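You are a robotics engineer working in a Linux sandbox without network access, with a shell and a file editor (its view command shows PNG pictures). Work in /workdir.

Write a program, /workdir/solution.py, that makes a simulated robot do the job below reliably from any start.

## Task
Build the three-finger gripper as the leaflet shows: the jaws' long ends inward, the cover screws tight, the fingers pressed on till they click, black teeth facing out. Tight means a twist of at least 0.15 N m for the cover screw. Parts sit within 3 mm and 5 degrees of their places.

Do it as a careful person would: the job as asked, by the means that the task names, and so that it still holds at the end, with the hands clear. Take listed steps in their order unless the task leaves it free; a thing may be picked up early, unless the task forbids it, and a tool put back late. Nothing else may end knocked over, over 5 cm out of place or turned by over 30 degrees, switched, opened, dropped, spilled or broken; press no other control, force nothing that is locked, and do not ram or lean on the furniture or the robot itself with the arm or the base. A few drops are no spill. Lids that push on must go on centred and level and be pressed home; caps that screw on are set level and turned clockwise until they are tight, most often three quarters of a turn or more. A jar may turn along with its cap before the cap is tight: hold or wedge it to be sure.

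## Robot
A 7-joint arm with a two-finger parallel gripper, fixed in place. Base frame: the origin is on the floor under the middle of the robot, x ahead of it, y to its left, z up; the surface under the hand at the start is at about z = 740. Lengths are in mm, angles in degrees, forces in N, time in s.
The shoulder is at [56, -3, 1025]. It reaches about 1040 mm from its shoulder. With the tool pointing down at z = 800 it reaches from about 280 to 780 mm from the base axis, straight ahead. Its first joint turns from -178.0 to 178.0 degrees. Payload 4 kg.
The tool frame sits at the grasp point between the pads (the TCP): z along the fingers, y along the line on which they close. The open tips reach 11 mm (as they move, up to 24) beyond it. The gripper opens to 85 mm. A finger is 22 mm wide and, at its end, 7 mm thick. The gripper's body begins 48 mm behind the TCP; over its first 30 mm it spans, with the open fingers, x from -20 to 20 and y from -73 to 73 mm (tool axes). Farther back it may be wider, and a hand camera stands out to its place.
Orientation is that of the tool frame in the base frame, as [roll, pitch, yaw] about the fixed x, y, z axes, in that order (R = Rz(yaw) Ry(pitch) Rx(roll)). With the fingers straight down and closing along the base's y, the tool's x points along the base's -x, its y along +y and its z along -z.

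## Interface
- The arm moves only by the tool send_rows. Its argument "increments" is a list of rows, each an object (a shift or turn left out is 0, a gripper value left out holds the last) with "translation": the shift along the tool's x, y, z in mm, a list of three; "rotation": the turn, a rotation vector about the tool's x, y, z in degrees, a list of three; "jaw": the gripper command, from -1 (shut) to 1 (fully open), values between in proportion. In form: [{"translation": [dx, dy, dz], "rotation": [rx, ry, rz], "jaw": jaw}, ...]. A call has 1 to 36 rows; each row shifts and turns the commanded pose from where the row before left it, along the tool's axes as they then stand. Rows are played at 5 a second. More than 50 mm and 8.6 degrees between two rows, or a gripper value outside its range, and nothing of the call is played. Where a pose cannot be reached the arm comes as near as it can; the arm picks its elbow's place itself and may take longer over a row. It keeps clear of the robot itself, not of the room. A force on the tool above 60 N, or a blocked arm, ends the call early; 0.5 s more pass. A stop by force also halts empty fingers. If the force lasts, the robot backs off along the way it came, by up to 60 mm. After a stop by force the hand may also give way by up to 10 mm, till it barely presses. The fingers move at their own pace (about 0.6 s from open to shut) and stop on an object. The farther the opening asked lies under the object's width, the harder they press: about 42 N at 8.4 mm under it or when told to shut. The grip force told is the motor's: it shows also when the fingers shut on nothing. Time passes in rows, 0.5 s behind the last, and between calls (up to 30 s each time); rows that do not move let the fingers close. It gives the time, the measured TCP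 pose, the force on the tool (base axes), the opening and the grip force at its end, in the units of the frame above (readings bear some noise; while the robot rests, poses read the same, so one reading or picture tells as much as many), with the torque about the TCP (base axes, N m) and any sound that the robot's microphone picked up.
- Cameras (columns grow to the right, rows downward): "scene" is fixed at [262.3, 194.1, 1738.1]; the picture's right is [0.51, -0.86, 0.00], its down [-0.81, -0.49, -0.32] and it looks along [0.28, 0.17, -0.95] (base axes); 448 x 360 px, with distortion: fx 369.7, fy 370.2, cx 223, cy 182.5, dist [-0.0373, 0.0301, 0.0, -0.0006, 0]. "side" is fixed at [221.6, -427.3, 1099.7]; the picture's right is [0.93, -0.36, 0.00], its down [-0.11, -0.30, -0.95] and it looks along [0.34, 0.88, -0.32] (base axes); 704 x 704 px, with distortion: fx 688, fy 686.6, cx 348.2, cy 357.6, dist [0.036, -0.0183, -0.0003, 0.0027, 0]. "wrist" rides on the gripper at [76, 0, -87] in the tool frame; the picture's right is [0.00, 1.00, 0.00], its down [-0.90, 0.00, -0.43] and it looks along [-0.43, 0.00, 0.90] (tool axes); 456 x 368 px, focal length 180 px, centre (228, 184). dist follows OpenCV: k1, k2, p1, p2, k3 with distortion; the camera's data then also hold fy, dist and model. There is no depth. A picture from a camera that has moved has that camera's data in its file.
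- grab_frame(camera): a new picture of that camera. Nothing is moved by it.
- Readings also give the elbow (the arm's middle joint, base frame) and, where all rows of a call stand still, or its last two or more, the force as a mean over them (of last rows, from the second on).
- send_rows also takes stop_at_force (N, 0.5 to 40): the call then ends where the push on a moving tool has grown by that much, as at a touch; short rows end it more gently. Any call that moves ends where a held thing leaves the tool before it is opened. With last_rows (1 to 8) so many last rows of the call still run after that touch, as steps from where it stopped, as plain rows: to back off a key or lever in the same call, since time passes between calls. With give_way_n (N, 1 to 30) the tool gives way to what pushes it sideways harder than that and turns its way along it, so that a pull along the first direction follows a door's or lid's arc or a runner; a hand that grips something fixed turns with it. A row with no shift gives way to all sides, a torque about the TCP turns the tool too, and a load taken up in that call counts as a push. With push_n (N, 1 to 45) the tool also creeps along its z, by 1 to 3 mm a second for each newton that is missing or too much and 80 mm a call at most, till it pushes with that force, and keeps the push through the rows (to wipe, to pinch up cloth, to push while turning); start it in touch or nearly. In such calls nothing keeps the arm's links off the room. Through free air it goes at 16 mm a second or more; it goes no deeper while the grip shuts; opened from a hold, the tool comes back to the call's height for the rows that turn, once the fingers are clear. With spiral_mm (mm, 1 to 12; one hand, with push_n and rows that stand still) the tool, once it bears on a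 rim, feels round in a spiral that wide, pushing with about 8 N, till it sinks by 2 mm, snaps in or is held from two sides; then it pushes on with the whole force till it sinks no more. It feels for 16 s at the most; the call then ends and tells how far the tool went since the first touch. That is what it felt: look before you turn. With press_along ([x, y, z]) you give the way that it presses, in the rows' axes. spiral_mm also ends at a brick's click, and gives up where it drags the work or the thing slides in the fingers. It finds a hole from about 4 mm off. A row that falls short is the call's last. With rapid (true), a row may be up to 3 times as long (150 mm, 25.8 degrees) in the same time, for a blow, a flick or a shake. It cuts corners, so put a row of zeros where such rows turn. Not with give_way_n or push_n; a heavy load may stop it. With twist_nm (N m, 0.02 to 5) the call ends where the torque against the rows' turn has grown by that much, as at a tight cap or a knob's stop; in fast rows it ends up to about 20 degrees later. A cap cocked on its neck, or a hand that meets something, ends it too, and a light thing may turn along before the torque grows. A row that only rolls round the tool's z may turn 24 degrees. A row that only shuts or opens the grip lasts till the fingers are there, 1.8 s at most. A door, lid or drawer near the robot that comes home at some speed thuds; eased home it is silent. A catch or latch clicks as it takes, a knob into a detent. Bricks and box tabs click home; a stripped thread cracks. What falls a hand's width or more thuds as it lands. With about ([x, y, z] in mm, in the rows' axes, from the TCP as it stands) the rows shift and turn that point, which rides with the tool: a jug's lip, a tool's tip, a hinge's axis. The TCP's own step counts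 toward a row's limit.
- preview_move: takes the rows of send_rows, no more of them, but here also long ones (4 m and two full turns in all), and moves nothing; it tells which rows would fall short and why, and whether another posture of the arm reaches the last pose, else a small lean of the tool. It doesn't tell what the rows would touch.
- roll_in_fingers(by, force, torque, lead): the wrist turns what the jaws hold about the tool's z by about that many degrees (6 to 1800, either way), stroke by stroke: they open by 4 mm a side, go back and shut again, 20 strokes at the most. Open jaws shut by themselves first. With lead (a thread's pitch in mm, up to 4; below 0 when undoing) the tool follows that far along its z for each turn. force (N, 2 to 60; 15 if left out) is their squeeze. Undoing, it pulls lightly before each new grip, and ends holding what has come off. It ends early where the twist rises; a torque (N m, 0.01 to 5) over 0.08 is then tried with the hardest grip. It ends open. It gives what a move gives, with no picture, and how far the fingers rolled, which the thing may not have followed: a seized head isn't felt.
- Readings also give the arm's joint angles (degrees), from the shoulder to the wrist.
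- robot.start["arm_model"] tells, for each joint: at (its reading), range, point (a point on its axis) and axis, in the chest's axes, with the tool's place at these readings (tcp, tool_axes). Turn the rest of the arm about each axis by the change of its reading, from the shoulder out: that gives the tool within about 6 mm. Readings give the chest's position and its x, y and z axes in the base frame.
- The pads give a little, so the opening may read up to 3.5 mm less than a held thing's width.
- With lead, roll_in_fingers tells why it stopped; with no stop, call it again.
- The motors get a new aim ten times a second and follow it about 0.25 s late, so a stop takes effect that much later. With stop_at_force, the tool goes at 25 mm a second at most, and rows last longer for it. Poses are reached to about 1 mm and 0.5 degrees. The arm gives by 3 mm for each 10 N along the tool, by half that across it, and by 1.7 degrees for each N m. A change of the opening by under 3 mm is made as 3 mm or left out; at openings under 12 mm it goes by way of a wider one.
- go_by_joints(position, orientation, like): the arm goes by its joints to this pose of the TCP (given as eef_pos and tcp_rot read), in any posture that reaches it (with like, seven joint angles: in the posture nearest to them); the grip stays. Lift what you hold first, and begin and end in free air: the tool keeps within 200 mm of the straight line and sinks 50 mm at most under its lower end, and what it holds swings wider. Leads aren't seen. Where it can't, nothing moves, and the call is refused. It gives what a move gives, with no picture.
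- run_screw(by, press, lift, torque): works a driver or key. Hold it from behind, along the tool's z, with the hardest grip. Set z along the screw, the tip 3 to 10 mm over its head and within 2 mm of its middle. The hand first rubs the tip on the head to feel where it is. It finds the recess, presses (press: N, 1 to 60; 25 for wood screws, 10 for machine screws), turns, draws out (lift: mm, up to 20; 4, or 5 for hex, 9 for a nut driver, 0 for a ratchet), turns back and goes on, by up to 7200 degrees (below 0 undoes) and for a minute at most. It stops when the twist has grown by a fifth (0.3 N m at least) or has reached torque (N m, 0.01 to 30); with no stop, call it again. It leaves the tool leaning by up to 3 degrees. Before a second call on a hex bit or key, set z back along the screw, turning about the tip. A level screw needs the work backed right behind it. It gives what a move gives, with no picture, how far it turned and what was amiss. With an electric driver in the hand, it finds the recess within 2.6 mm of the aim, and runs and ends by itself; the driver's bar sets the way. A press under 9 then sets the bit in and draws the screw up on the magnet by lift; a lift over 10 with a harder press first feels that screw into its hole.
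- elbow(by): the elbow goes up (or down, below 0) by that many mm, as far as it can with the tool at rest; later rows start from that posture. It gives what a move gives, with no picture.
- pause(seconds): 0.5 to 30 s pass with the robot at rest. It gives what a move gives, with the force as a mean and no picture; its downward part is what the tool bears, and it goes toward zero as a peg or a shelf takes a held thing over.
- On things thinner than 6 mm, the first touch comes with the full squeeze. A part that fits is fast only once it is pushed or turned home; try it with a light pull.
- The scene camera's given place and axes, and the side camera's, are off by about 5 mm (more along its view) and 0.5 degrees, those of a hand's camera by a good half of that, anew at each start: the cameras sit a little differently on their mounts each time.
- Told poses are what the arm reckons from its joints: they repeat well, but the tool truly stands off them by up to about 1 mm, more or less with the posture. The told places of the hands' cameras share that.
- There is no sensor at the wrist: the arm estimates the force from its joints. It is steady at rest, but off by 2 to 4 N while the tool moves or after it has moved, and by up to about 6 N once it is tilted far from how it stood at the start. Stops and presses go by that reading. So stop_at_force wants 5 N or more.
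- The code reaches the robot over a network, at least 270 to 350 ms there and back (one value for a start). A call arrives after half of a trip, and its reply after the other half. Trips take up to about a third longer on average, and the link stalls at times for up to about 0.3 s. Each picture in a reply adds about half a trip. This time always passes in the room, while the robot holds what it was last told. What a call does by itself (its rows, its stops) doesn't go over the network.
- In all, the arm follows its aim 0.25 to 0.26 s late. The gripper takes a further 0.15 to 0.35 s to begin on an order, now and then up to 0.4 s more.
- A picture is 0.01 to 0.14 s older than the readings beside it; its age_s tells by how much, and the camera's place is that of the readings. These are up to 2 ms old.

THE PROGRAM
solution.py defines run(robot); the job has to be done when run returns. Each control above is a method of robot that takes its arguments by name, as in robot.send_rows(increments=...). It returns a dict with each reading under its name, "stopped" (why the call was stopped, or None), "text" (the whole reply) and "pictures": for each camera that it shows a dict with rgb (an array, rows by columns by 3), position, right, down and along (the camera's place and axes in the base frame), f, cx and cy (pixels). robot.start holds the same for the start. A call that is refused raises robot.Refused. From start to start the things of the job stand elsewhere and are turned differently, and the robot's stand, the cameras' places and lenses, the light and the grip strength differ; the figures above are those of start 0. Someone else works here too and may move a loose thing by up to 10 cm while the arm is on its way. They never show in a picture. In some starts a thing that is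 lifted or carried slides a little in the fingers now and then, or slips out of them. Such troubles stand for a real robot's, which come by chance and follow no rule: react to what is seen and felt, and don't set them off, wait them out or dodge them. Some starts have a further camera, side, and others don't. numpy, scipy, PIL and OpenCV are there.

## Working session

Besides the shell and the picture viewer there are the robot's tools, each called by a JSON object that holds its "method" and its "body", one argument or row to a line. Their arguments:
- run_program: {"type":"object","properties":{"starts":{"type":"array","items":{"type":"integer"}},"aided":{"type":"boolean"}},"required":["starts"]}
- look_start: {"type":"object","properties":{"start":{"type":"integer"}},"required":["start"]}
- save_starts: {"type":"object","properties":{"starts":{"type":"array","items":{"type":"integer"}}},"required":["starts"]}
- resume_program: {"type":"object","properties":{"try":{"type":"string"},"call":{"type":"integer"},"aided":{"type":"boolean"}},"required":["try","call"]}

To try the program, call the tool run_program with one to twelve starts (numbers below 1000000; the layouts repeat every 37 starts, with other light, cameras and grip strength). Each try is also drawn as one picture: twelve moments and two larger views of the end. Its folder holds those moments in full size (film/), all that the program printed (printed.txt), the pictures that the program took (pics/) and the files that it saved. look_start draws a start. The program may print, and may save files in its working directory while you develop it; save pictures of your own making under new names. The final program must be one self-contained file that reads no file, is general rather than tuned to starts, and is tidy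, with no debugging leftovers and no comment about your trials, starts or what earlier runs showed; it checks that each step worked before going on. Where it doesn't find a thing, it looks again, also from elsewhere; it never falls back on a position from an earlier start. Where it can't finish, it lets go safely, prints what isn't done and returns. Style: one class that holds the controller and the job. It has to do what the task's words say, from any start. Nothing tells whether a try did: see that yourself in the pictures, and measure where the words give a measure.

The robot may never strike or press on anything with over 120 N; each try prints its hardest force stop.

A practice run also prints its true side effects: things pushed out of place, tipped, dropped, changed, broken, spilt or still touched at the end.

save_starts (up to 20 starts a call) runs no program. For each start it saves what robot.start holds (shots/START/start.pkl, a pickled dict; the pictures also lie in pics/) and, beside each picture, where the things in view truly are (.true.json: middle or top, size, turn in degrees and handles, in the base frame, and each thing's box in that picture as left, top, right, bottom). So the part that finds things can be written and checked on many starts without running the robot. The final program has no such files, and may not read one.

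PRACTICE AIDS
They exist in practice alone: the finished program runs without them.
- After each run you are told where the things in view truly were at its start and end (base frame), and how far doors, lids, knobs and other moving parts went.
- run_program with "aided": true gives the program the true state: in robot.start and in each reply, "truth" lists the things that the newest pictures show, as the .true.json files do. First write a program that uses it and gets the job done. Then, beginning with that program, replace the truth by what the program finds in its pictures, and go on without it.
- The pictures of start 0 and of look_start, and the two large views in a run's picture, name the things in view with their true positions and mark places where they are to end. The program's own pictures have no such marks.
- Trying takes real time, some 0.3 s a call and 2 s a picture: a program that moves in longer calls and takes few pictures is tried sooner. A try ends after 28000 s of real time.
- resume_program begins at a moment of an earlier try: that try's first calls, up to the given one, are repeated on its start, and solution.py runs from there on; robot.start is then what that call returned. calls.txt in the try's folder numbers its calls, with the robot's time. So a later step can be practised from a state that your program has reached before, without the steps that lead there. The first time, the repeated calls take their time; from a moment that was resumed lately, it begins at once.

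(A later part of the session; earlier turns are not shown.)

```bash
cd /workdir && cat src/00_head* src/10_geo* src/20_arm* src/30_parts*
```

```text
"""Builds the three-finger gripper from the parts on the bench."""
from functools import lru_cache
from types import SimpleNamespace as Record

import cv2
import numpy as np
from scipy import ndimage
from scipy.spatial.transform import Rotation
# ---------------------------------------------------------------- poses

def turn(vector):
    """Rotation matrix of a rotation vector in degrees."""
    return cv2.Rodrigues(np.radians(np.asarray(vector, float)))[0]


def turn_vector(matrix):
    return Rotation.from_matrix(matrix[:3, :3]).as_rotvec(degrees=True)


def pose(position=(0, 0, 0), rotation=(0, 0, 0)):
    """4 x 4 pose from a position and a rotation vector or matrix."""
    result = np.eye(4)
    result[:3, :3] = turn(rotation) if np.ndim(rotation) == 1 else rotation
    result[:3, 3] = position
    return result


def spin(degrees):
    return pose(rotation=(0, 0, degrees))


def inverse(frame):
    return pose(-frame[:3, :3].T @ frame[:3, 3], frame[:3, :3].T)


def apply(frame, points):
    return np.asarray(points, float) @ frame[:3, :3].T + frame[:3, 3]


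def shifted(frame, shift):
    return pose(frame[:3, 3] + shift, frame[:3, :3])


def raised(frame, height):
    return shifted(frame, (0, 0, height))


def unit(vectors):
    vectors = np.asarray(vectors, float)
    return vectors / np.maximum(np.linalg.norm(vectors, axis=-1, keepdims=True), 1e-9)


def heading(vector):
    return float(np.degrees(np.arctan2(vector[1], vector[0])))


def wrap(degrees, period=360.0):
    return (degrees + period / 2) % period - period / 2


# ---------------------------------------------------------------- solids

def drum(radius, bottom, top, top_radius=None, at=np.eye(4)):
    """A cylinder or a cone's frustum round the z axis of a frame."""
    top_radius = radius if top_radius is None else top_radius
    angle = np.radians(np.arange(0, 360, 15))
    corners = [(size * np.cos(a), size * np.sin(a), z) for size, z in ((radius, bottom), (top_radius, top)) for a in angle]
    return Record(round=True, frame=at, back=inverse(at), radii=(radius, top_radius), ends=(bottom, top),
                  corners=apply(at, corners))


def prism(outline, bottom, top, at=np.eye(4)):
    """The convex hull of an outline in x and y, drawn out along z."""
    outline = cv2.convexHull(np.asarray(outline, np.float32))[:, 0].astype(float)
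    normals = unit(np.roll(outline, -1, 0) - outline)[:, ::-1] * (1, -1)
    return Record(round=False, frame=at, back=inverse(at), outline=outline, normals=normals,
                  offsets=(normals * outline).sum(1), ends=(bottom, top),
                  corners=apply(at, [(x, y, z) for x, y in outline for z in (bottom, top)]))


def block(x, y, z, at=np.eye(4)):
    return prism([(x[0], y[0]), (x[1], y[0]), (x[1], y[1]), (x[0], y[1])], *z, at=at)


def piece_distance(piece, points):
    local = apply(piece.back, points)
    bottom, top = piece.ends
    height = local[..., 2]
    if piece.round:
        slope = (piece.radii[1] - piece.radii[0]) / (top - bottom)
        radius = piece.radii[0] + slope * (np.clip(height, bottom, top) - bottom)
        side = (np.hypot(local[..., 0], local[..., 1]) - radius) / np.hypot(1, slope)
    else:
        side = (local[..., :2] @ piece.normals.T - piece.offsets).max(-1)
    return np.maximum(side, np.maximum(bottom - height, height - top))


def distance(shape, points):
    """Signed distance (a lower bound outside) from a shape, in its own frame."""
    result = np.min([piece_distance(piece, points) for piece in shape.solids], 0)
    for piece in shape.cuts:
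        result = np.maximum(result, -piece_distance(piece, points))
    return result


def line_points(start, end, spacing):
    start, end = np.asarray(start, float), np.asarray(end, float)
    count = max(1, round(np.linalg.norm(end - start) / spacing))
    share = (np.arange(count)[:, None] + 0.5) / count
    return start + share * (end - start), np.tile(unit(end - start), (count, 1))


def piece_edges(piece, spacing, inset=0):
    """Points on the edges of a piece whose ends are drawn in by an inset, and the edges' directions there."""
    runs, ends = [], (piece.ends[0] + inset, piece.ends[1] - inset)
    if piece.round:
        for radius, height in zip(piece.radii, ends):
            count = max(12, round(2 * np.pi * radius / spacing))
            angle = 2 * np.pi * (np.arange(count) + 0.5) / count
            cos, sin, zero = np.cos(angle), np.sin(angle), np.zeros(count)
            runs.append((np.c_[radius * cos, radius * sin, zero + height], np.c_[-sin, cos, zero]))
    else:
        for corner, following in zip(piece.outline, np.roll(piece.outline, -1, 0)):
            runs += [line_points([*corner, height], [*following, height], spacing) for height in ends]
            runs += [line_points([*corner, ends[0]], [*corner, ends[1]], spacing)] * (not inset)
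    points, directions = (np.vstack(column) for column in zip(*runs))
    return apply(piece.frame, points), directions @ piece.frame[:3, :3].T


def filled_share(shape, points, directions):
    """How much of a small circle round each edge point lies in the material."""
    first = unit(np.cross(directions, (0.31, 0.53, 0.79)))
    second = np.cross(directions, first)
    angle = np.linspace(0, 2 * np.pi, 36, endpoint=False)[:, None, None]
    return (distance(shape, points + 0.2 * (np.cos(angle) * first + np.sin(angle) * second)) < 0).mean(0)


def make_shape(solids, cuts=(), spacing=2.0):
    """Solids less cuts, with points along the creases that are left. A cut's open end stands out by 1 mm."""
    shape = Record(solids=list(solids), cuts=list(cuts), spacing=spacing)
    runs = [piece_edges(piece, spacing) for piece in [*solids, *cuts]] + [piece_edges(cut, spacing, 1) for cut in cuts]
    points, directions = (np.vstack(column) for column in zip(*runs))
    share = filled_share(shape, points, directions)
    crease = (share > 0.05) & (share < 0.95) & (np.abs(share - 0.5) > 0.07)
    shape.points, shape.directions = points[crease], directions[crease]
    shape.corners = np.vstack([piece.corners for piece in solids])
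    shape.low, shape.high = shape.corners.min(0), shape.corners.max(0)
    shape.centre = (shape.low + shape.high) / 2
    shape.radius = np.linalg.norm(shape.corners - shape.centre, axis=1).max()
    return shape


def contour(shape, eye):
    """The shape's creases and its round sides' outlines as seen from an eye in its frame."""
    runs = []
    for piece in (piece for piece in shape.solids if piece.round):
        x, y, z = apply(piece.back, eye)
        (low, high), (bottom, top) = piece.radii, piece.ends
        level = (low + (high - low) * (z - bottom) / (top - bottom)) / max(np.hypot(x, y), 1e-6)
        if abs(level) < 0.95:
            for angle in np.arctan2(y, x) + np.arccos(level) * np.array([1, -1]):
                way = np.array([np.cos(angle), np.sin(angle)])
                runs.append(line_points(apply(piece.frame, [*(low * way), bottom]),
                                        apply(piece.frame, [*(high * way), top]), shape.spacing))
    if not runs:
        return shape.points, shape.directions
    points, directions = (np.vstack(column) for column in zip(*runs))
    outside = np.abs(distance(shape, points)) < 0.1
    return np.vstack([shape.points, points[outside]]), np.vstack([shape.directions, directions[outside]])


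def hidden(points, eye, shape, frame, margin):
    """Which points have a shape, grown by a margin, between them and the eye."""
    points, eye = apply(inverse(frame), points), apply(inverse(frame), eye)
    rays = unit(eye - points)
    along = ((shape.centre - points) * rays).sum(1)
    miss = np.linalg.norm(points + along[:, None] * rays - shape.centre, axis=1)
    reach = shape.radius + max(margin, 0) + 1
    run = np.maximum(along - reach, 0.8)
    limit = np.minimum(along + reach, np.linalg.norm(eye - points, axis=1))
    result = np.zeros(len(points), bool)
    live = np.flatnonzero((miss < reach) & (run < limit))
    while len(live):
        gap = distance(shape, points[live] + run[live, None] * rays[live]) - margin
        result[live[gap < 0]] = True
        run[live] += np.maximum(gap, 1.2)
        live = live[(gap >= 0) & (run[live] < limit[live])]
    return result
# ---------------------------------------------------------------- the arm

SHOULDER = np.array([60.0, 0.0, 1024.7])
UPPER_ARM, FOREARM, HAND = 420.8, 314.3, 309.6
JOINT_LOW = np.array([-165, -115, -165, 16, -165, -108, -160])
JOINT_HIGH = np.array([165, 115, 165, 138, 165, 108, 160])
TOOL_DOWN = np.diag([1.0, -1.0, -1.0])
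WIDEST = 85.0
OVERVIEW = (530, 1050, 0, 18)


def tool_pose(position, side, lean=0.0, roll=0.0):
    """The tool pointing down, its camera toward the heading side; a lean swings the camera up."""
    return pose(position, turn((0, 0, side)) @ turn((0, -lean, 0)) @ turn((roll, 0, 0)) @ TOOL_DOWN)


def polar(tool):
    """A tool pose as azimuth, radius, height, twist against the azimuth, lean and roll."""
    side, pitch, roll = Rotation.from_matrix(tool[:3, :3] @ TOOL_DOWN).as_euler('ZYX', degrees=True)
    azimuth = heading(tool[:3, 3])
    return np.array([azimuth, np.hypot(*tool[:2, 3]), tool[2, 3], wrap(side - azimuth), -pitch, roll])


def from_polar(azimuth, radius, height, twist, lean=0.0, roll=0.0):
    return tool_pose(apply(spin(azimuth), (radius, 0, height)), azimuth + twist, lean, roll)


def path(start, end, stride, swing=8.0):
    """Poses from start to end that go round the base and never wind the last joint past its stop."""
    first, last = polar(start), polar(end)
    change = last - first
    length = np.linalg.norm([np.radians(change[0]) * max(first[1], last[1]), change[1], change[2]])
    angle = abs(change[0] + change[3]) + abs(change[4]) + abs(change[5])
    count = int(max(1, np.ceil(length / stride - 1e-6), np.ceil(angle / swing)))
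    return [from_polar(*(first + change * step / count)) for step in range(1, count + 1)]


def rows_through(start, poses):
    steps = [inverse(before) @ after for before, after in zip([start, *poses], poses)]
    return [{'translation': step[:3, 3].tolist(), 'rotation': turn_vector(step).tolist()} for step in steps]


def joints_for(tool):
    """Joint angles with the elbow on top, or None beyond reach."""
    reach = tool[:3, 3] - HAND * tool[:3, 2] - SHOULDER
    span = np.linalg.norm(reach)
    if not UPPER_ARM - FOREARM < span < UPPER_ARM + FOREARM:
        return None
    elbow = np.degrees(np.arccos((span ** 2 - UPPER_ARM ** 2 - FOREARM ** 2) / (2 * UPPER_ARM * FOREARM)))
    shoulder = np.degrees(np.arccos(reach[2] / span)
                          - np.arccos((span ** 2 + UPPER_ARM ** 2 - FOREARM ** 2) / (2 * span * UPPER_ARM)))
    wrist = (turn((0, 0, heading(reach))) @ turn((0, shoulder + elbow, 0))).T @ tool[:3, :3] * (-1, -1, 1)
    first = wrap(heading(wrist[:, 2]), 180)
    wrist = turn((0, 0, -first)) @ wrist
    bend = np.degrees(np.arctan2(wrist[0, 2], wrist[2, 2]))
    return np.array([heading(reach), shoulder, 0, elbow, -first, bend, -heading(wrist[1, 1::-1])])


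def strain(tool):
    """How awkward a pose is for the arm; infinite where it is beyond the joints."""
    joints = joints_for(tool)
    if joints is None or (joints < JOINT_LOW).any() or (joints > JOINT_HIGH).any() or abs(polar(tool)[3]) > 160:
        return np.inf
    return (max(0, 45 - joints[3]) / 15) ** 2 + (max(0, 25 - joints[5]) / 20) ** 2 + (joints[6] / 110) ** 4


def tip_length(opening):
    """How far the finger tips stand out beyond the tool's origin."""
    return np.sqrt(57.15 ** 2 - (opening / 2 - 6.5) ** 2) - 33.3


ACROSS_X = pose(rotation=(0, 90, 0)) @ spin(90)
ACROSS_Y = pose(rotation=(90, 0, 0))


@lru_cache(maxsize=None)
def fingers_shape(narrow, wide):
    """The room that the fingers and the palm take up between two openings, in the tool's frame."""
    inner, outer, short, long = narrow / 2, wide / 2, tip_length(wide), tip_length(narrow)
    pad = [(inner, long), (outer + 7, long), (outer + 7, short - 38), (inner, short - 38)]
    back = [(inner, long - 6), (outer + 11, long - 6), (outer + 14, long - 12), (outer + 14, short - 42),
            (inner, short - 42)]
    links = [(inner, long - 38), (outer + 14, long - 38), (outer + 32, long - 46), (outer + 32, short - 56),
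             (68, -58 - 0.28 * narrow), (68, -92), (8, -92), (8, -77)]
    solids = [block((-20, 20), (-42, 42), (-92, -48))]
    for hand in (1, -1):
        solids += [prism(np.multiply(outline, (hand, 1)), -half, half, ACROSS_X)
                   for outline, half in ((pad, 11), (back, 8), (links, 15))]
    return make_shape(solids, spacing=4)


WRIST = make_shape([drum(40, -150, -70), drum(49, -330, -150), block((-57, 0), (-19, 19), (-120, -73)),
                    block((0, 97), (-27, 27), (-118, -73)), block((0, 90), (-50, 50), (-175, -125))], spacing=9)
# ---------------------------------------------------------------- the parts

TABLE = 740.0
HOUSING_TOP = 72.0
SCREW_PITCH, SCREW_TRAVEL, TIGHT = 1.25, 7.0, 0.25
UPRIGHT = (0, 0, -1)
X_AXIS, Y_AXIS, Z_AXIS = np.eye(3)
THIRDS = [spin(angle) for angle in (0, 120, 240)]
HOLES = [third @ spin(60) @ pose((44, 0, 0)) for third in THIRDS]
POSTS = [third @ pose((42, 0, 0)) for third in THIRDS]


def rest_pose(shape, down):
    """How a shape lies on a level top at height zero with one of its own directions pointing down."""
    axis = np.cross(unit(down), UPRIGHT)
    angle = np.degrees(np.arccos(np.dot(unit(down), UPRIGHT)))
    frame = pose(rotation=(unit(axis) if axis.any() else X_AXIS) * angle)
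    return shifted(frame, -np.array([*apply(frame, shape.centre)[:2], apply(frame, shape.corners)[:, 2].min()]))


def pinch(point, axis, width, depths, cost=0.0):
    """A way to hold a part: the pads close on a point along an axis, their tips a depth beyond that point."""
    return Record(point=np.array(point, float), axis=axis, width=width, depths=depths, cost=cost)


def make_kind(name, shape, colours, count=1, period=360, falls=(), pinches=(), seats=(), entry=0.0, drop=0.0):
    """period: the turn after which it looks the same, 0 if round; falls: how it may lie when not upright;
    seats: its places on the housing; entry: how far above a seat it first meets something;
    drop: how far above a seat the fingers have to let it go."""
    return Record(name=name, shape=shape, colours=colours, count=count, period=period, pinches=pinches, seats=seats,
                  rests=[rest_pose(shape, down) for down in (UPRIGHT, *falls)], entry=entry, drop=drop)


HOUSING = make_kind('housing', make_shape(
    [block((-78.2, 78.2), (-78.2, 78.2), (0, 9.5)), drum(59.8, 9.5, HOUSING_TOP),
     *(drum(5.5, 9.5, 15, at=spin(angle) @ pose((65, 65, 0))) for angle in range(0, 360, 90))],
    [drum(28.3, 49.5, 73), drum(25.2, 32, 50.5), *(block((10, 56), (-9.7, 9.7), (58, 73), third) for third in THIRDS),
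     *(drum(3.9, 58, 73, at=hole) for hole in HOLES)], 2.5), ('teal', 'steel', 'black'))
FITTINGS = make_shape([drum(6.5, 58, 74, at=spin(angle) @ pose((0, 0, height), (0, 90, 0)))
                       for angle, height in ((156, 25), (204, 45))], spacing=3)
RACK = make_kind('rack', make_shape(
    [block((-14, 14), (-113, 60), (0, 36)), block((-14, 14), (-128, 75), (0, 4)),
     drum(3.5, 36, 90, at=pose((0, -98, 0))), drum(7, 90, 100, at=pose((0, -98, 0))),
     block((-37, 37), (-106, -90), (100, 114))], spacing=3), ('steel', 'gold', 'black'))
RACK_SLOTS = [pose((0, offset, 22)) for offset in (36, 0, -36)]

PISTON = make_kind(
    'piston', make_shape([drum(24.5, 0, 12), drum(6.9, 12, 65)]), ('steel', 'black'), period=0, falls=[(0.957, 0, 0.29)],
    pinches=[pinch((0, 0, 55), None, 14, (12, 6, 2))], seats=[pose((0, 0, 32))], entry=40)
RING = make_kind(
    'gland ring', make_shape([drum(26.8, 0, 8)], [drum(8, -1, 9)]), ('gold', 'steel', 'orange'), period=0,
    pinches=[pinch((0, 0, 4), None, 55, (2.3, 1.5, 0.5, -0.5))], seats=[pose((0, 0, 50))], entry=47, drop=22)
CONE = make_kind(
    'cone', make_shape([drum(18.8, 0, 7), drum(18.8, 7, 14, 15)], [drum(7.5, -1, 15)], 1.5), ('black', 'steel', 'teal'), period=0,
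    pinches=[pinch((0, 0, 3.5), None, 38, (1.8, 1, 0, -1))], seats=[pose((0, 0, 58))], entry=39, drop=14)
JAW = make_kind(
    'jaw', make_shape([prism([(-21.5, 0), (12.8, 0), (12.8, 14), (-26, 14), (-26, 11), (-21.5, 3)], -8.9, 8.9, ACROSS_Y),
                       block((-7.7, 7.7), (-5.7, 5.7), (14, 34))], spacing=1.5), ('steel', 'black'), count=3,
    falls=[(0, 1, 0), (0, -1, 0), (1, 0, 0), (-0.74, 0, 0.67)],
    pinches=[pinch((0, 0, 26), Y_AXIS, 12, (8, 5, 2, -1)), pinch((0, 0, 26), X_AXIS, 16, (8, 5, 2, -1), 0.7),
             pinch((-4, 0, 7), Y_AXIS, 18, (8, 4, 1), 2)],
    seats=[shifted(post, (0, 0, 58)) for post in POSTS], entry=14)
COVER = make_kind(
    'cover', make_shape([drum(59.8, 0, 6), drum(14.7, 6, 20)],
                        [drum(7.4, -1, 21), *(block((31, 53.5), (-7.3, 7.3), (-1, 7), third) for third in THIRDS),
                         *(drum(4.7, -1, 7, at=hole) for hole in HOLES)]), ('blue',), period=120,
    pinches=[pinch((0, 0, 14), None, 30, (6, 4, 2, 0))], seats=[pose((0, 0, HOUSING_TOP))], entry=25)
SCREW = make_kind(
    'screw', make_shape([drum(3.9, 0, 14), drum(6.3, 14, 22)], [drum(3.6, 18, 23)], 1.2), ('black', 'steel', 'teal'), count=3, period=0,
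    falls=[(0.985, 0, -0.17), (0, 0, 1)], pinches=[pinch((0, 0, 18), None, 13, (4, 2, 0.5, -1))],
    seats=[shifted(hole, (0, 0, 71)) for hole in HOLES], entry=7)
FINGER = make_kind(
    'finger', make_shape([block((-14, 14), (-11, 11), (0, 18.8)), block((-14, -6), (-8.8, 8.8), (30, 56)),
                          prism([(-14, 18.8), (2, 18.8), (-6, 30), (-14, 30)], -8.8, 8.8, ACROSS_Y),
                          block((-6, -4.1), (-8, 8), (30.5, 54.3))], [block((-8.8, 8.8), (-7.2, 7.2), (-1, 14))], 1.5),
    ('orange', 'black', 'gold'), count=3, falls=[(0, -1, 0.055), (0, 1, 0.055), (-1, 0, 0), (0.89, 0, 0.455)],
    pinches=[pinch((-2, 0, 10), Y_AXIS, 22, (5, 2, -1)), pinch((0, 0, 9), X_AXIS, 28, (7, 4, 1, -2), 0.3),
             pinch((-9, 0, 28), Z_AXIS, 56, (7, 4, 1, -2), 1.5), pinch((-9, 0, 43), X_AXIS, 10, (7, 4, 1, -2), 8)],
    seats=[shifted(post, (0, 0, 78)) for post in POSTS], entry=14)
LOOSE = [COVER, FINGER, RING, PISTON, CONE, JAW]
ORDER = [PISTON, RING, CONE, JAW, COVER, SCREW, FINGER]
```

```bash
cd /workdir && cat src/40_vision* src/50_finding*
```

```text
# ---------------------------------------------------------------- pictures

def make_view(picture, tool, opening, mount):
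    """A picture of the hand's camera; mount is how the camera sits against its told place."""
    axes = Rotation.from_matrix(np.array([picture['right'], picture['down'], picture['along']]).T).as_matrix()
    told = pose(picture['position'], axes)
    image = cv2.GaussianBlur(np.asarray(picture['rgb'], np.float32), (0, 0), 0.5)
    return Record(told=told, frame=told @ mount, focal=picture['f'], image=image, size=image.shape[:2],
                  centre=np.array([picture['cx'], picture['cy']]) - 0.5, colours=colour_shares(image),
                  hand=Record(shape=fingers_shape(round(opening), round(opening)), frame=tool))


def to_pixels(view, local):
    return local[..., :2] / np.maximum(local[..., 2:], 1.0) * view.focal + view.centre


def project(view, points):
    return to_pixels(view, apply(inverse(view.frame), points))


def on_level(view, pixels, height):
    """Where the rays through pixels meet a level plane; far away for those that never do."""
    flat = (np.asarray(pixels, float) - view.centre) / view.focal
    rays = np.concatenate([flat, np.ones_like(flat[..., :1])], -1) @ view.frame[:3, :3].T
    return view.frame[:3, 3] + rays * (height - view.frame[2, 3]) / np.minimum(rays[..., 2:], -1e-3)


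def inside(view, pixels, border=0):
    return ((pixels >= border) & (pixels <= np.array(view.size[::-1]) - 1 - border)).all(-1)


def paint(mask, view, shape, frame, origin=(0, 0)):
    """Fills a shape's silhouette into a mask whose corner lies at a pixel of the view."""
    local = inverse(view.frame) @ frame
    for piece in shape.solids:
        corners = apply(local, piece.corners)
        if corners[:, 2].min() > 5:
            outline = np.round((to_pixels(view, corners) - origin) * 8).astype(np.int32)
            cv2.fillConvexPoly(mask, cv2.convexHull(outline), 1, shift=3)
    return mask


def covered(view, bodies, grow):
    mask = np.zeros(view.size, np.uint8)
    for body in bodies:
        paint(mask, view, body.shape, body.frame)
    return cv2.dilate(mask, np.ones((2 * grow + 1,) * 2, np.uint8)) > 0


def seen_edges(view, shape, frame, blockers):
    eye = view.frame[:3, 3]
    points, directions = contour(shape, apply(inverse(frame), eye))
    placed = apply(frame, points)
    keep = np.flatnonzero(inside(view, project(view, placed), 3))
    keep = keep[~hidden(placed[keep], eye, shape, frame, -0.15)]
    for body in (view.hand, *blockers):
        keep = keep[~hidden(placed[keep], eye, body.shape, body.frame, 1.0 if body is view.hand else -0.15)]
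    return points[keep], directions[keep]


def nearest_edges(view, pixels, normals, reach):
    """How far along each normal the likeliest edge of the picture lies, and its contrast."""
    steps = np.arange(-reach - 1, reach + 1.01, 0.5)
    tangents = normals[:, ::-1] * (1, -1)
    profile = 0
    for along in (-1, 0, 1):
        grid = ((pixels + along * tangents)[:, None] + steps[:, None] * normals[:, None]).astype(np.float32)
        profile = profile + cv2.remap(view.image, grid, None, cv2.INTER_CUBIC, borderMode=cv2.BORDER_REPLICATE) / 3
    slope = np.linalg.norm(profile[:, 2:] - profile[:, :-2], axis=2) / np.sqrt(3)
    before, middle, after = slope[:, :-2], slope[:, 1:-1], slope[:, 2:]
    steps = steps[2:-2]
    merit = np.where((middle >= before) & (middle > after), np.minimum(middle, 25), 0)
    merit = merit * np.exp(-0.5 * (steps / (0.6 * reach)) ** 2)
    best = np.arange(len(pixels)), merit.argmax(1)
    bend = np.minimum(before[best] - 2 * middle[best] + after[best], -1e-6)
    offset = steps[best[1]] + np.clip(0.25 * (before[best] - after[best]) / bend, -0.5, 0.5)
    return offset, np.where(merit[best] > 0, middle[best], 0)


def fit_edges(shape, views, place, spread, reaches=(4, 2.5, 1.5, 1.5), blockers=()):
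    """Lays a shape's edges on those of the pictures.

    place(values, index) is the shape's pose as seen through views[index].frame, and spread is how far each value
    is expected from zero. Gives the values, the share of the edges that was found and their number.
    """
    spread = np.asarray(spread, float)
    values = np.zeros(len(spread))
    for round_number, reach in enumerate(reaches):
        if round_number % 2 == 0:
            edges = [seen_edges(view, shape, place(values, index), blockers) for index, view in enumerate(views)]
        slopes, offsets, weights, lengths = [], [], [], []
        for index, (view, (points, directions)) in enumerate(zip(views, edges)):
            if not len(points):
                continue
            pixels = project(view, apply(place(values, index), points))
            tangents = project(view, apply(place(values, index), points + directions * shape.spacing)) - pixels
            normals = unit(tangents)[:, ::-1] * (1, -1)
            offset, contrast = nearest_edges(view, pixels, normals, reach)
            slopes.append(np.array([((project(view, apply(place(values + nudge, index), points)) - pixels) * normals).sum(1)
                                    for nudge in 0.01 * np.eye(len(values))]).T / 0.01)
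            offsets.append(offset)
            weights.append(np.clip((contrast - 2) / 10, 0, 1))
            lengths.append(np.minimum(np.linalg.norm(tangents, axis=1), 2) / 2)
        if not slopes:
            return Record(values=values, support=0.0, length=0.0)
        slope, offset, weight, length = (np.concatenate(column) for column in (slopes, offsets, weights, lengths))
        step = np.zeros(len(values))
        for _ in range(6):
            miss = offset - slope @ step
            trust = weight * length / (1 + (miss / (0.25 * reach)) ** 2)
            step = np.linalg.solve(slope.T @ (slope * trust[:, None]) + np.diag(spread ** -2.0),
                                   slope.T @ (trust * offset) - values / spread ** 2)
        values = values + step
    support = (weight * length * np.exp(-(miss / 0.7) ** 2)).sum() / length.sum()
    return Record(values=values, support=float(support), length=float(2 * length.sum()))


def moved(frame, values):
    """A pose shifted by values[:3] and turned about its own origin by values[3:], in base axes."""
    return pose(frame[:3, 3] + values[:3], turn(values[3:]) @ frame[:3, :3])


def calibrate(shape, frame, views, blockers=()):
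    """The camera's true seat on the hand, and a shape's pose, from views of it from several sides."""
    def seat(values):
        return pose(values[:3], values[3:6])

    def place(values, index):
        slack = values[12 + 6 * index:18 + 6 * index]
        view = views[index]
        return view.frame @ inverse(moved(view.told @ seat(values), slack)) @ moved(frame, values[6:12])

    spread = [4, 4, 4, 0.4, 0.4, 0.4] + [10, 10, 0.1, 0.1, 0.1, 5] + [0.4, 0.4, 0.4, 0.06, 0.06, 0.06] * len(views)
    found = fit_edges(shape, views, place, spread, (9, 7, 5, 3, 2, 1.5, 1.5), blockers)
    return seat(found.values), moved(frame, found.values[6:12]), found.support
# ---------------------------------------------------------------- finding things

# Against the bench's wood, in logarithms: red over green, blue over green and brightness; then their spreads.
COLOURS = {
    'wood': ((0, 0, -0.05), (0.02, 0.04, 0.22)),
    'steel': ((-0.12, 0.2, -0.1), (0.05, 0.09, 0.35)),
    'black': ((-0.1, 0.2, -1.3), (0.12, 0.17, 0.4)),
    'blue': ((-0.5, 0.65, -0.4), (0.14, 0.15, 0.35)),
    'teal': ((-0.4, 0.3, -0.55), (0.1, 0.06, 0.3)),
    'orange': ((0.3, -0.3, -0.3), (0.1, 0.15, 0.3)),
    'gold': ((0.03, -0.33, -0.1), (0.07, 0.16, 0.35)),
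}
SURE = 0.63
MAP_REACH, MAP_CELL = 700, 5
CLUTTER_SLOPE = 2.5


def colour_shares(image):
    """For each colour, how likely each pixel is to show it."""
    red, green, blue = np.log(image + 8).transpose(2, 0, 1)
    tones = np.stack([red - green, blue - green, (red + green + blue) / 3], -1)
    warm = tones[(tones[..., 2] > 4.4) & (tones[..., 1] < -0.1) & (np.abs(tones[..., 0] - 0.12) < 0.16)]
    tones = tones - (np.median(warm, 0) if len(warm) > 500 else (0.12, -0.25, 5.2))
    odds = {name: np.exp(-0.5 * (((tones - middle) / spread) ** 2).sum(-1)) / np.prod(spread) + 1e-30
            for name, (middle, spread) in COLOURS.items()}
    odds['gold'] += odds['steel'] * (image.max(-1) > 235) * (tones[..., 1] < 0.15)
    total = sum(odds.values())
    return {name: (value / total).astype(np.float32) for name, value in odds.items()}


def make_thing(kind, frame, score=1.0, away=np.inf):
    """A thing in the world; away is the distance that it was seen from."""
    return Record(kind=kind, shape=kind.shape, frame=frame, score=score, away=away)


def middle_of(thing):
    return apply(thing.frame, thing.shape.centre)


def without(things, *unwanted):
    return [thing for thing in things if not any(thing is other for other in unwanted)]


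def gap_between(first, second):
    return float(np.linalg.norm((middle_of(first) - middle_of(second))[:2]))


def evidence(kind, view, known):
    """Per pixel: whether it is open to view, whether it looks like the kind, and whether it is not bare wood."""
    free = (~covered(view, [view.hand, *known], 1)).astype(np.float32)
    alike = view.colours[kind.colours[0]] + 0.75 * sum(view.colours[name] for name in kind.colours[1:])
    return free, free * alike, free * (1 - view.colours['wood'])


def window(picture, corner, size):
    """A cut from a picture, with zeros beyond its border."""
    return cv2.warpAffine(picture, np.float32([[1, 0, -corner[0]], [0, 1, -corner[1]]]), tuple(map(int, size)))


def match_silhouette(view, shape, frame, maps, slack=0):
    """Slides a shape's silhouette by some pixels: the best match, the share in view there, and the pose."""
    pixels = project(view, apply(frame, shape.corners))
    corner = np.floor(pixels.min(0)).astype(int) - 5
    size = np.ceil(pixels.max(0)).astype(int) + 6 - corner
    if size.max() > 2 * max(view.size):
        return 0.0, 0.0, frame
    body = paint(np.zeros(size[::-1], np.uint8), view, shape, frame, corner).astype(np.float32)
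    band = cv2.dilate(body, np.ones((9, 9))) - cv2.dilate(body, np.ones((3, 3)))
    scores = cv2.matchTemplate(window(maps[1], corner - slack, size + 2 * slack), body - 0.5 * band, cv2.TM_CCORR)
    shift = np.array(cv2.minMaxLoc(scores)[3]) - slack
    free, alike, other = ((window(picture, corner + shift, size) * mask).sum()
                          for picture, mask in zip(maps, (body, body, band)))
    area, middle = max(body.sum(), 1), apply(frame, shape.centre)
    target = on_level(view, project(view, middle) + shift, middle[2])
    return alike / (0.8 * free + 0.2 * area + other), free / area, shifted(frame, target - middle)


def settle(kind, view, frame, maps, blockers):
    """Refines the place of a thing that rests on something level, and rates it by edges and silhouette."""
    def place(values, _):
        return moved(frame, np.array([*values[:2], 0, 0, 0, values[2]]))

    away = np.linalg.norm(frame[:3, 3] - view.frame[:3, 3])
    first = np.clip(kind.shape.radius * view.focal / away / 6, 2.5, 7)
    fit = fit_edges(kind.shape, [view], place, (4, 4, 8), (first, 0.7 * first, 1.8, 1.5), blockers)
    match, in_view, _ = match_silhouette(view, kind.shape, place(fit.values, 0), maps)
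    thing = make_thing(kind, place(fit.values, 0), (match + fit.support) / 2, away / max(in_view, 0.1) ** 2)
    thing.match, thing.support, thing.in_view = match, fit.support, in_view
    return thing


def best_at(kind, view, pixel, slack, maps, blockers):
    """The likeliest pose of a kind round a blob of its colour."""
    guesses = []
    for rest in kind.rests:
        foot = on_level(view, pixel, TABLE + apply(rest, kind.shape.centre)[2]) * (1, 1, 0) + (0, 0, TABLE)
        for angle in range(0, (kind.period or 1) if abs(rest[2, 2]) > 0.99 else 360, 15):
            guesses.append(match_silhouette(view, kind.shape, pose(foot) @ spin(angle) @ rest, maps, slack))
    guesses.sort(key=lambda guess: -guess[0])
    good = [frame for match, in_view, frame in guesses[:8] if match > max(0.4, guesses[0][0] - 0.12) and in_view > 0.5]
    return max((settle(kind, view, frame, maps, blockers) for frame in good), key=lambda thing: thing.score, default=None)


def candidates(kind, view, known, wanted):
    """Fits of a kind to those blobs of its colour that are of a fitting size and have wood round them."""
    maps = evidence(kind, view, known)
    seeds = (view.colours[kind.colours[0]] * maps[0] > 0.4).astype(np.uint8)
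    _, labels, boxes, middles = cv2.connectedComponentsWithStats(cv2.morphologyEx(seeds, cv2.MORPH_OPEN, np.ones((2, 2))))
    wood = maps[0] * view.colours['wood']
    for number, (box, pixel) in enumerate(zip(boxes[1:], middles[1:]), 1):
        point = on_level(view, pixel, TABLE + 10)
        size = kind.shape.radius * view.focal / apply(inverse(view.frame), point)[2]
        if not max(0.08 * size ** 2, 8) < box[4] < 9 * size ** 2 or not wanted(point, kind):
            continue
        blob = (labels == number).astype(np.uint8)
        rim = cv2.dilate(blob, np.ones((11, 11))) > cv2.dilate(blob, np.ones((5, 5)))
        if wood[rim].mean() > 0.25 and inside(view, np.array([box[:2], box[:2] + box[2:4]]), 2).all():
            thing = best_at(kind, view, pixel, int(max(box[2] / 2, box[3] / 2, 0.6 * size)), maps, known)
            if thing and thing.score > 0.5 and thing.in_view > 0.7:
                yield thing


def overlap(first, second):
    points = apply(inverse(first.frame) @ second.frame, second.shape.points)
    return gap_between(first, second) < 12 or distance(first.shape, points).min() < -4


def find(kinds, view, known, wanted):
    """Things of these kinds on the bench, apart from the known ones, where wanted(point, kind) holds."""
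    found = []
    fresh = [thing for kind in kinds for thing in candidates(kind, view, known, wanted)]
    for thing in sorted(fresh, key=lambda thing: -thing.score):
        if not any(overlap(other, thing) for other in found):
            found.append(thing)

    def beside(point, kind):
        return wanted(point, kind) and any(np.linalg.norm(point - middle_of(thing)) < thing.shape.radius + 45
                                           for thing in found)

    return found + find(kinds, view, [*known, *found], beside) if found else []


def map_bench(views, things, housing):
    """On a grid in the housing's frame: the distance from the bare bench's border, and from what stands behind."""
    steps = np.arange(-MAP_REACH, MAP_REACH + 1, MAP_CELL, dtype=float)
    x, y = np.meshgrid(steps, steps)
    points = apply(housing.frame, np.stack([x, y, 0 * x], -1))
    bare = np.zeros(x.shape, np.uint8)
    for view in views:
        wood = ((view.colours['wood'] > 0.5) & ~covered(view, [view.hand], 2)).astype(np.uint8)
        bare |= cv2.remap(cv2.erode(wood, np.ones((3, 3))), project(view, points).astype(np.float32), None,
                          cv2.INTER_NEAREST)
    bench = Record(back=inverse(housing.frame), bare=bare, front=x < 0)
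    add_to_map(bench, things)
    return bench


def add_to_map(bench, things):
    """Counts the places that known things cover as bench."""
    def signed(mask):
        return MAP_CELL * (ndimage.distance_transform_edt(mask) - ndimage.distance_transform_edt(~mask))

    for thing in things:
        cells = (apply(bench.back @ thing.frame, thing.shape.corners)[:, :2] + MAP_REACH) / MAP_CELL
        cv2.fillConvexPoly(bench.bare, cv2.convexHull(cells.round().astype(np.int32)), 1)
    bare = cv2.morphologyEx(bench.bare, cv2.MORPH_CLOSE, np.ones((9, 9)))
    labels = ndimage.label(cv2.morphologyEx(bare, cv2.MORPH_OPEN, np.ones((9, 9))))[0]
    bare = ndimage.binary_fill_holes(labels == labels[len(labels) // 2, len(labels) // 2])
    bench.border, bench.clutter = signed(bare), signed(bare | bench.front)


def on_map(bench, grid, points):
    cells = (apply(bench.back, points)[..., :2] + MAP_REACH) / MAP_CELL
    cells = np.clip(cells.round().astype(int), 0, len(grid) - 1)
    return grid[cells[..., 1], cells[..., 0]]


def clutter_height(bench, points):
    """A bound on the height of what stands behind the parts, such as the leaflet, under these points."""
    return TABLE + np.minimum(CLUTTER_SLOPE * (8 - on_map(bench, bench.clutter, points)), 290)
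```

```bash
cd /workdir && cat src/60_planning*
```

```text
# ---------------------------------------------------------------- planning

AMPLE = 5.0


def nearest(shape, points):
    """The least distance of points from a shape, as far as it is under the ample clearance."""
    near = points[((points > shape.low - AMPLE) & (points < shape.high + AMPLE)).all(-1)]
    return min(AMPLE, distance(shape, near).min()) if len(near) else AMPLE


def clearance(shape, frame, body, lifts=(0,)):
    """The least distance between a body and a shape that is raised by each of the lifts."""
    middle = apply(inverse(frame), middle_of(body))
    if np.linalg.norm(middle - np.clip(middle, shape.low, shape.high)) > body.shape.radius + max(lifts) + AMPLE:
        return AMPLE
    up = np.multiply.outer(lifts, Z_AXIS)[:, None]
    return min(nearest(body.shape, apply(inverse(body.frame), apply(frame, shape.points) + up)),
               nearest(shape, apply(inverse(frame), apply(body.frame, body.shape.points) - up)))


def room(tool, width, opening, bodies, bench, lifts):
    """The hand's least clearance with its fingers open, but their tips as long as at a width."""
    least = AMPLE
    longer = tool @ pose((0, 0, tip_length(width) - tip_length(opening)))
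    for shape, frame in ((fingers_shape(opening, opening), longer), (WRIST, tool)):
        points = apply(raised(frame, min(lifts)), np.vstack([shape.corners, shape.points[::3]]))
        least = min(least, points[:, 2].min() - TABLE, (points[:, 2] - clutter_height(bench, points)).min() / CLUTTER_SLOPE)
        for body in bodies:
            least = min(least, clearance(shape, frame, body, lifts)) if least > 0 else least
    return least


def best_opening(tool, width, bodies, bench):
    """The opening that leaves the most room on the way down to a pose, and a price for the lack of room."""
    best = (np.inf, None)
    for gap in (6, 4, 2.5):
        opening = round(width + 2 * gap)
        if best[0] > (max(0, AMPLE - gap) / 2) ** 2 and room(tool, width, opening, bodies, bench, (0,)) > 0.8:
            least = room(tool, width, opening, bodies, bench, (2, 15, 35, 60))
            price = ((AMPLE - least) / 2) ** 2 if least > 0.5 else np.inf
            best = min(best, (price, opening), key=lambda option: option[0])
    return best


def look_alikes(kind, frame):
    """The poses in which a part looks as it does in this one."""
    return [frame @ spin(angle) for angle in range(0, 360, kind.period or 15)]


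def hand_axes(hold):
    """The tool's axes in a part's frame, for all the sides from which a pinch can be made."""
    for closing in ([Y_AXIS] if hold.axis is None else [hold.axis, -hold.axis]):
        for angle in range(0, 360, 10):
            approach = turn(closing * angle) @ (X_AXIS if closing[2] else Z_AXIS)
            yield np.array([np.cross(closing, approach), closing, approach]).T


def postures(goals, hand, easy_lean, present=None):
    """Those poses of a part at which the arm can hold it with this hand, priced and sorted."""
    options = []
    for price, frame in goals:
        tool = frame @ hand
        lean = np.degrees(np.arccos(np.clip(-tool[2, 2], -1, 1)))
        if abs(tool[2, 1]) < 0.23 and lean < 1.9 * easy_lean:
            price += max(strain(tool), strain(raised(tool, 80))) + (lean / easy_lean) ** 2 + (tool[2, 1] / 0.15) ** 2
            if present is not None:
                price += np.linalg.norm((polar(tool) - polar(present)) / (60, 500, np.inf, 200, 100, np.inf))
            options.append((price, frame))
    return sorted((option for option in options if option[0] < 12), key=lambda option: option[0])


def pad_contact(shape, hand, width):
    """The smaller of the two areas in which the pads meet a part; none if the hand meets it elsewhere."""
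    part = Record(shape=shape, frame=np.eye(4))
    if clearance(fingers_shape(width + 2, width + 2), hand, part) < 0.3:
        return 0
    grid = np.stack(np.meshgrid(np.arange(-10, 11.0), (1 - width / 2, width / 2 - 1),
                                tip_length(width) - np.arange(0.5, 30)), -1)
    return (distance(shape, apply(hand, grid)) < 0).sum((1, 2)).min()


def best_end(options, hand, hold, shape, bodies, bench, limit):
    """The cheapest of some postures once the room for the hand is reckoned in."""
    best = Record(price=limit, frame=None)
    for price, frame in options:
        if price >= best.price:
            break
        extra, opening = best_opening(frame @ hand, hold.width, [*bodies, Record(shape=shape, frame=frame)], bench)
        if price + extra < best.price:
            best = Record(price=price + extra, frame=frame, opening=opening)
    return best


def plan_move(thing, goals, easy_lean, bodies, bench, present):
    """The cheapest way to take a thing and put it at one of the priced goals, or None."""
    kind, ways, best = thing.kind, [], None
    for hold in kind.pinches:
        for axes in hand_axes(hold):
            pivot = pose(hold.point, axes)
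            middle = pivot @ pose((0, 0, -tip_length(hold.width)))
            starts = [(0.3 * abs(roll), frame @ pivot @ pose(rotation=(roll, 0, 0)) @ inverse(pivot))
                      for frame in look_alikes(kind, thing.frame) for roll in ((0,) if hold.axis is None else (0, 9, -9))]
            picks = postures(starts, middle, 32, present)
            places = picks and postures(goals, middle, easy_lean)
            for rank, depth in enumerate(hold.depths if places else ()):
                for slide in (0, 4, -4, 8, -8):
                    ways.append((hold.cost + 0.2 * rank + 0.1 * abs(slide) + picks[0][0] + places[0][0],
                                 hold, middle @ pose((slide, 0, depth)), picks, places))
    for bound, hold, hand, picks, places in sorted(ways, key=lambda way: way[0]):
        spare = (best.price if best else 25) - bound
        if spare < 0.3:
            break
        area = pad_contact(kind.shape, hand, hold.width)
        spare -= 25 / area if area > 15 else np.inf
        pick = best_end(picks, hand, hold, kind.shape, bodies, bench, picks[0][0] + spare)
        if pick.frame is not None:
            spare -= pick.price - picks[0][0]
            place = best_end(places, hand, hold, kind.shape, bodies, bench, places[0][0] + spare)
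            if place.frame is not None:
                price = bound + 25 / area + pick.price - picks[0][0] + place.price - places[0][0]
                best = Record(price=price, thing=thing, hold=hold, grip=inverse(hand), pick=pick.frame @ hand,
                              opening=pick.opening, goal=place.frame, release=place.opening)
    return best


def present_rest(thing, tilt=180):
    """The pose in which a thing now lies, at the origin; righted until it leans by this tilt at most."""
    down = -thing.frame[2, :3]
    angle = min(tilt, np.degrees(np.arccos(np.clip(-down[2], -1, 1))))
    return rest_pose(thing.shape, turn(unit(np.cross(UPRIGHT, down)) * angle) @ UPRIGHT)


def standing_goals(thing, spot):
    """Poses at a spot from which a thing comes to stand upright."""
    return [(price, pose(spot) @ spin(angle) @ present_rest(thing, tilt))
            for tilt, price in ((0, 0), (10, 2), (22, 5)) for angle in range(0, 360, 15)]


def lying_goals(thing, spot):
    """Poses at a spot in which a thing lies as it does now, but across the arm's reach, where the hand can lean."""
    rest = present_rest(thing)
    return [(abs(angle - 90) / 10, pose(spot) @ spin(heading(spot) + side * angle - heading(rest[:3, 2])) @ rest)
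            for side in (1, -1) for angle in (75, 90, 105)]


def free_spot(near, bodies, bench):
    """A bare place on the bench within easy reach."""
    spots = np.array([apply(spin(azimuth), (radius, 0, TABLE))
                      for azimuth in range(-180, 180, 3) for radius in range(450, 651, 25)])
    space = on_map(bench, bench.border, spots) + 20
    for body in bodies:
        points = apply(body.frame, body.shape.points[::10])
        gaps = np.linalg.norm(spots[:, None, :2] - points[:, :2], axis=2) - 0.6 * (points[:, 2] - TABLE)
        space = np.minimum(space, gaps.min(1))
    merit = np.minimum(space, 110) - 0.06 * np.linalg.norm(spots - near, axis=1)
    return spots[(merit - 0.12 * np.abs(np.hypot(*spots[:, :2].T) - 560)).argmax()]


def clear_heights(tools, points, bodies, bench):
    """For each pose, the least height of the tool at which these points of it pass over everything."""
    pieces = [apply(body.frame, piece.corners) for body in bodies for piece in body.shape.solids]
    middles = np.array([(corners.min(0) + corners.max(0))[:2] / 2 for corners in pieces]).reshape(-1, 2)
    radii = np.array([np.linalg.norm(corners[:, :2] - middle, axis=1).max() for corners, middle in zip(pieces, middles)])
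    tops = np.array([corners[:, 2].max() for corners in pieces])
    heights = []
    for tool in tools:
        placed = apply(tool, points)
        over = np.linalg.norm(placed[:, None, :2] - middles, axis=2) < radii + 20
        floor = np.where(over, tops + 15, 0).max(1, initial=TABLE + 42)
        if bench:
            floor = np.maximum(floor, clutter_height(bench, placed))
        heights.append(tool[2, 3] + (floor - placed[:, 2]).max())
    return np.array(heights)


def route(start, end):
    """Poses from start to end, by way of an easy one where the straight way strains the arm."""
    middle = (polar(start) + polar(end)) / 2
    easy = from_polar(middle[0], np.clip(middle[1], 480, 620), *middle[2:4])
    routes = [path(start, end, 25), path(start, easy, 25) + path(easy, end, 25)]
    return min(routes, key=lambda poses: max(strain(raised(step, 40)) for step in poses) + len(poses) / 10)
```

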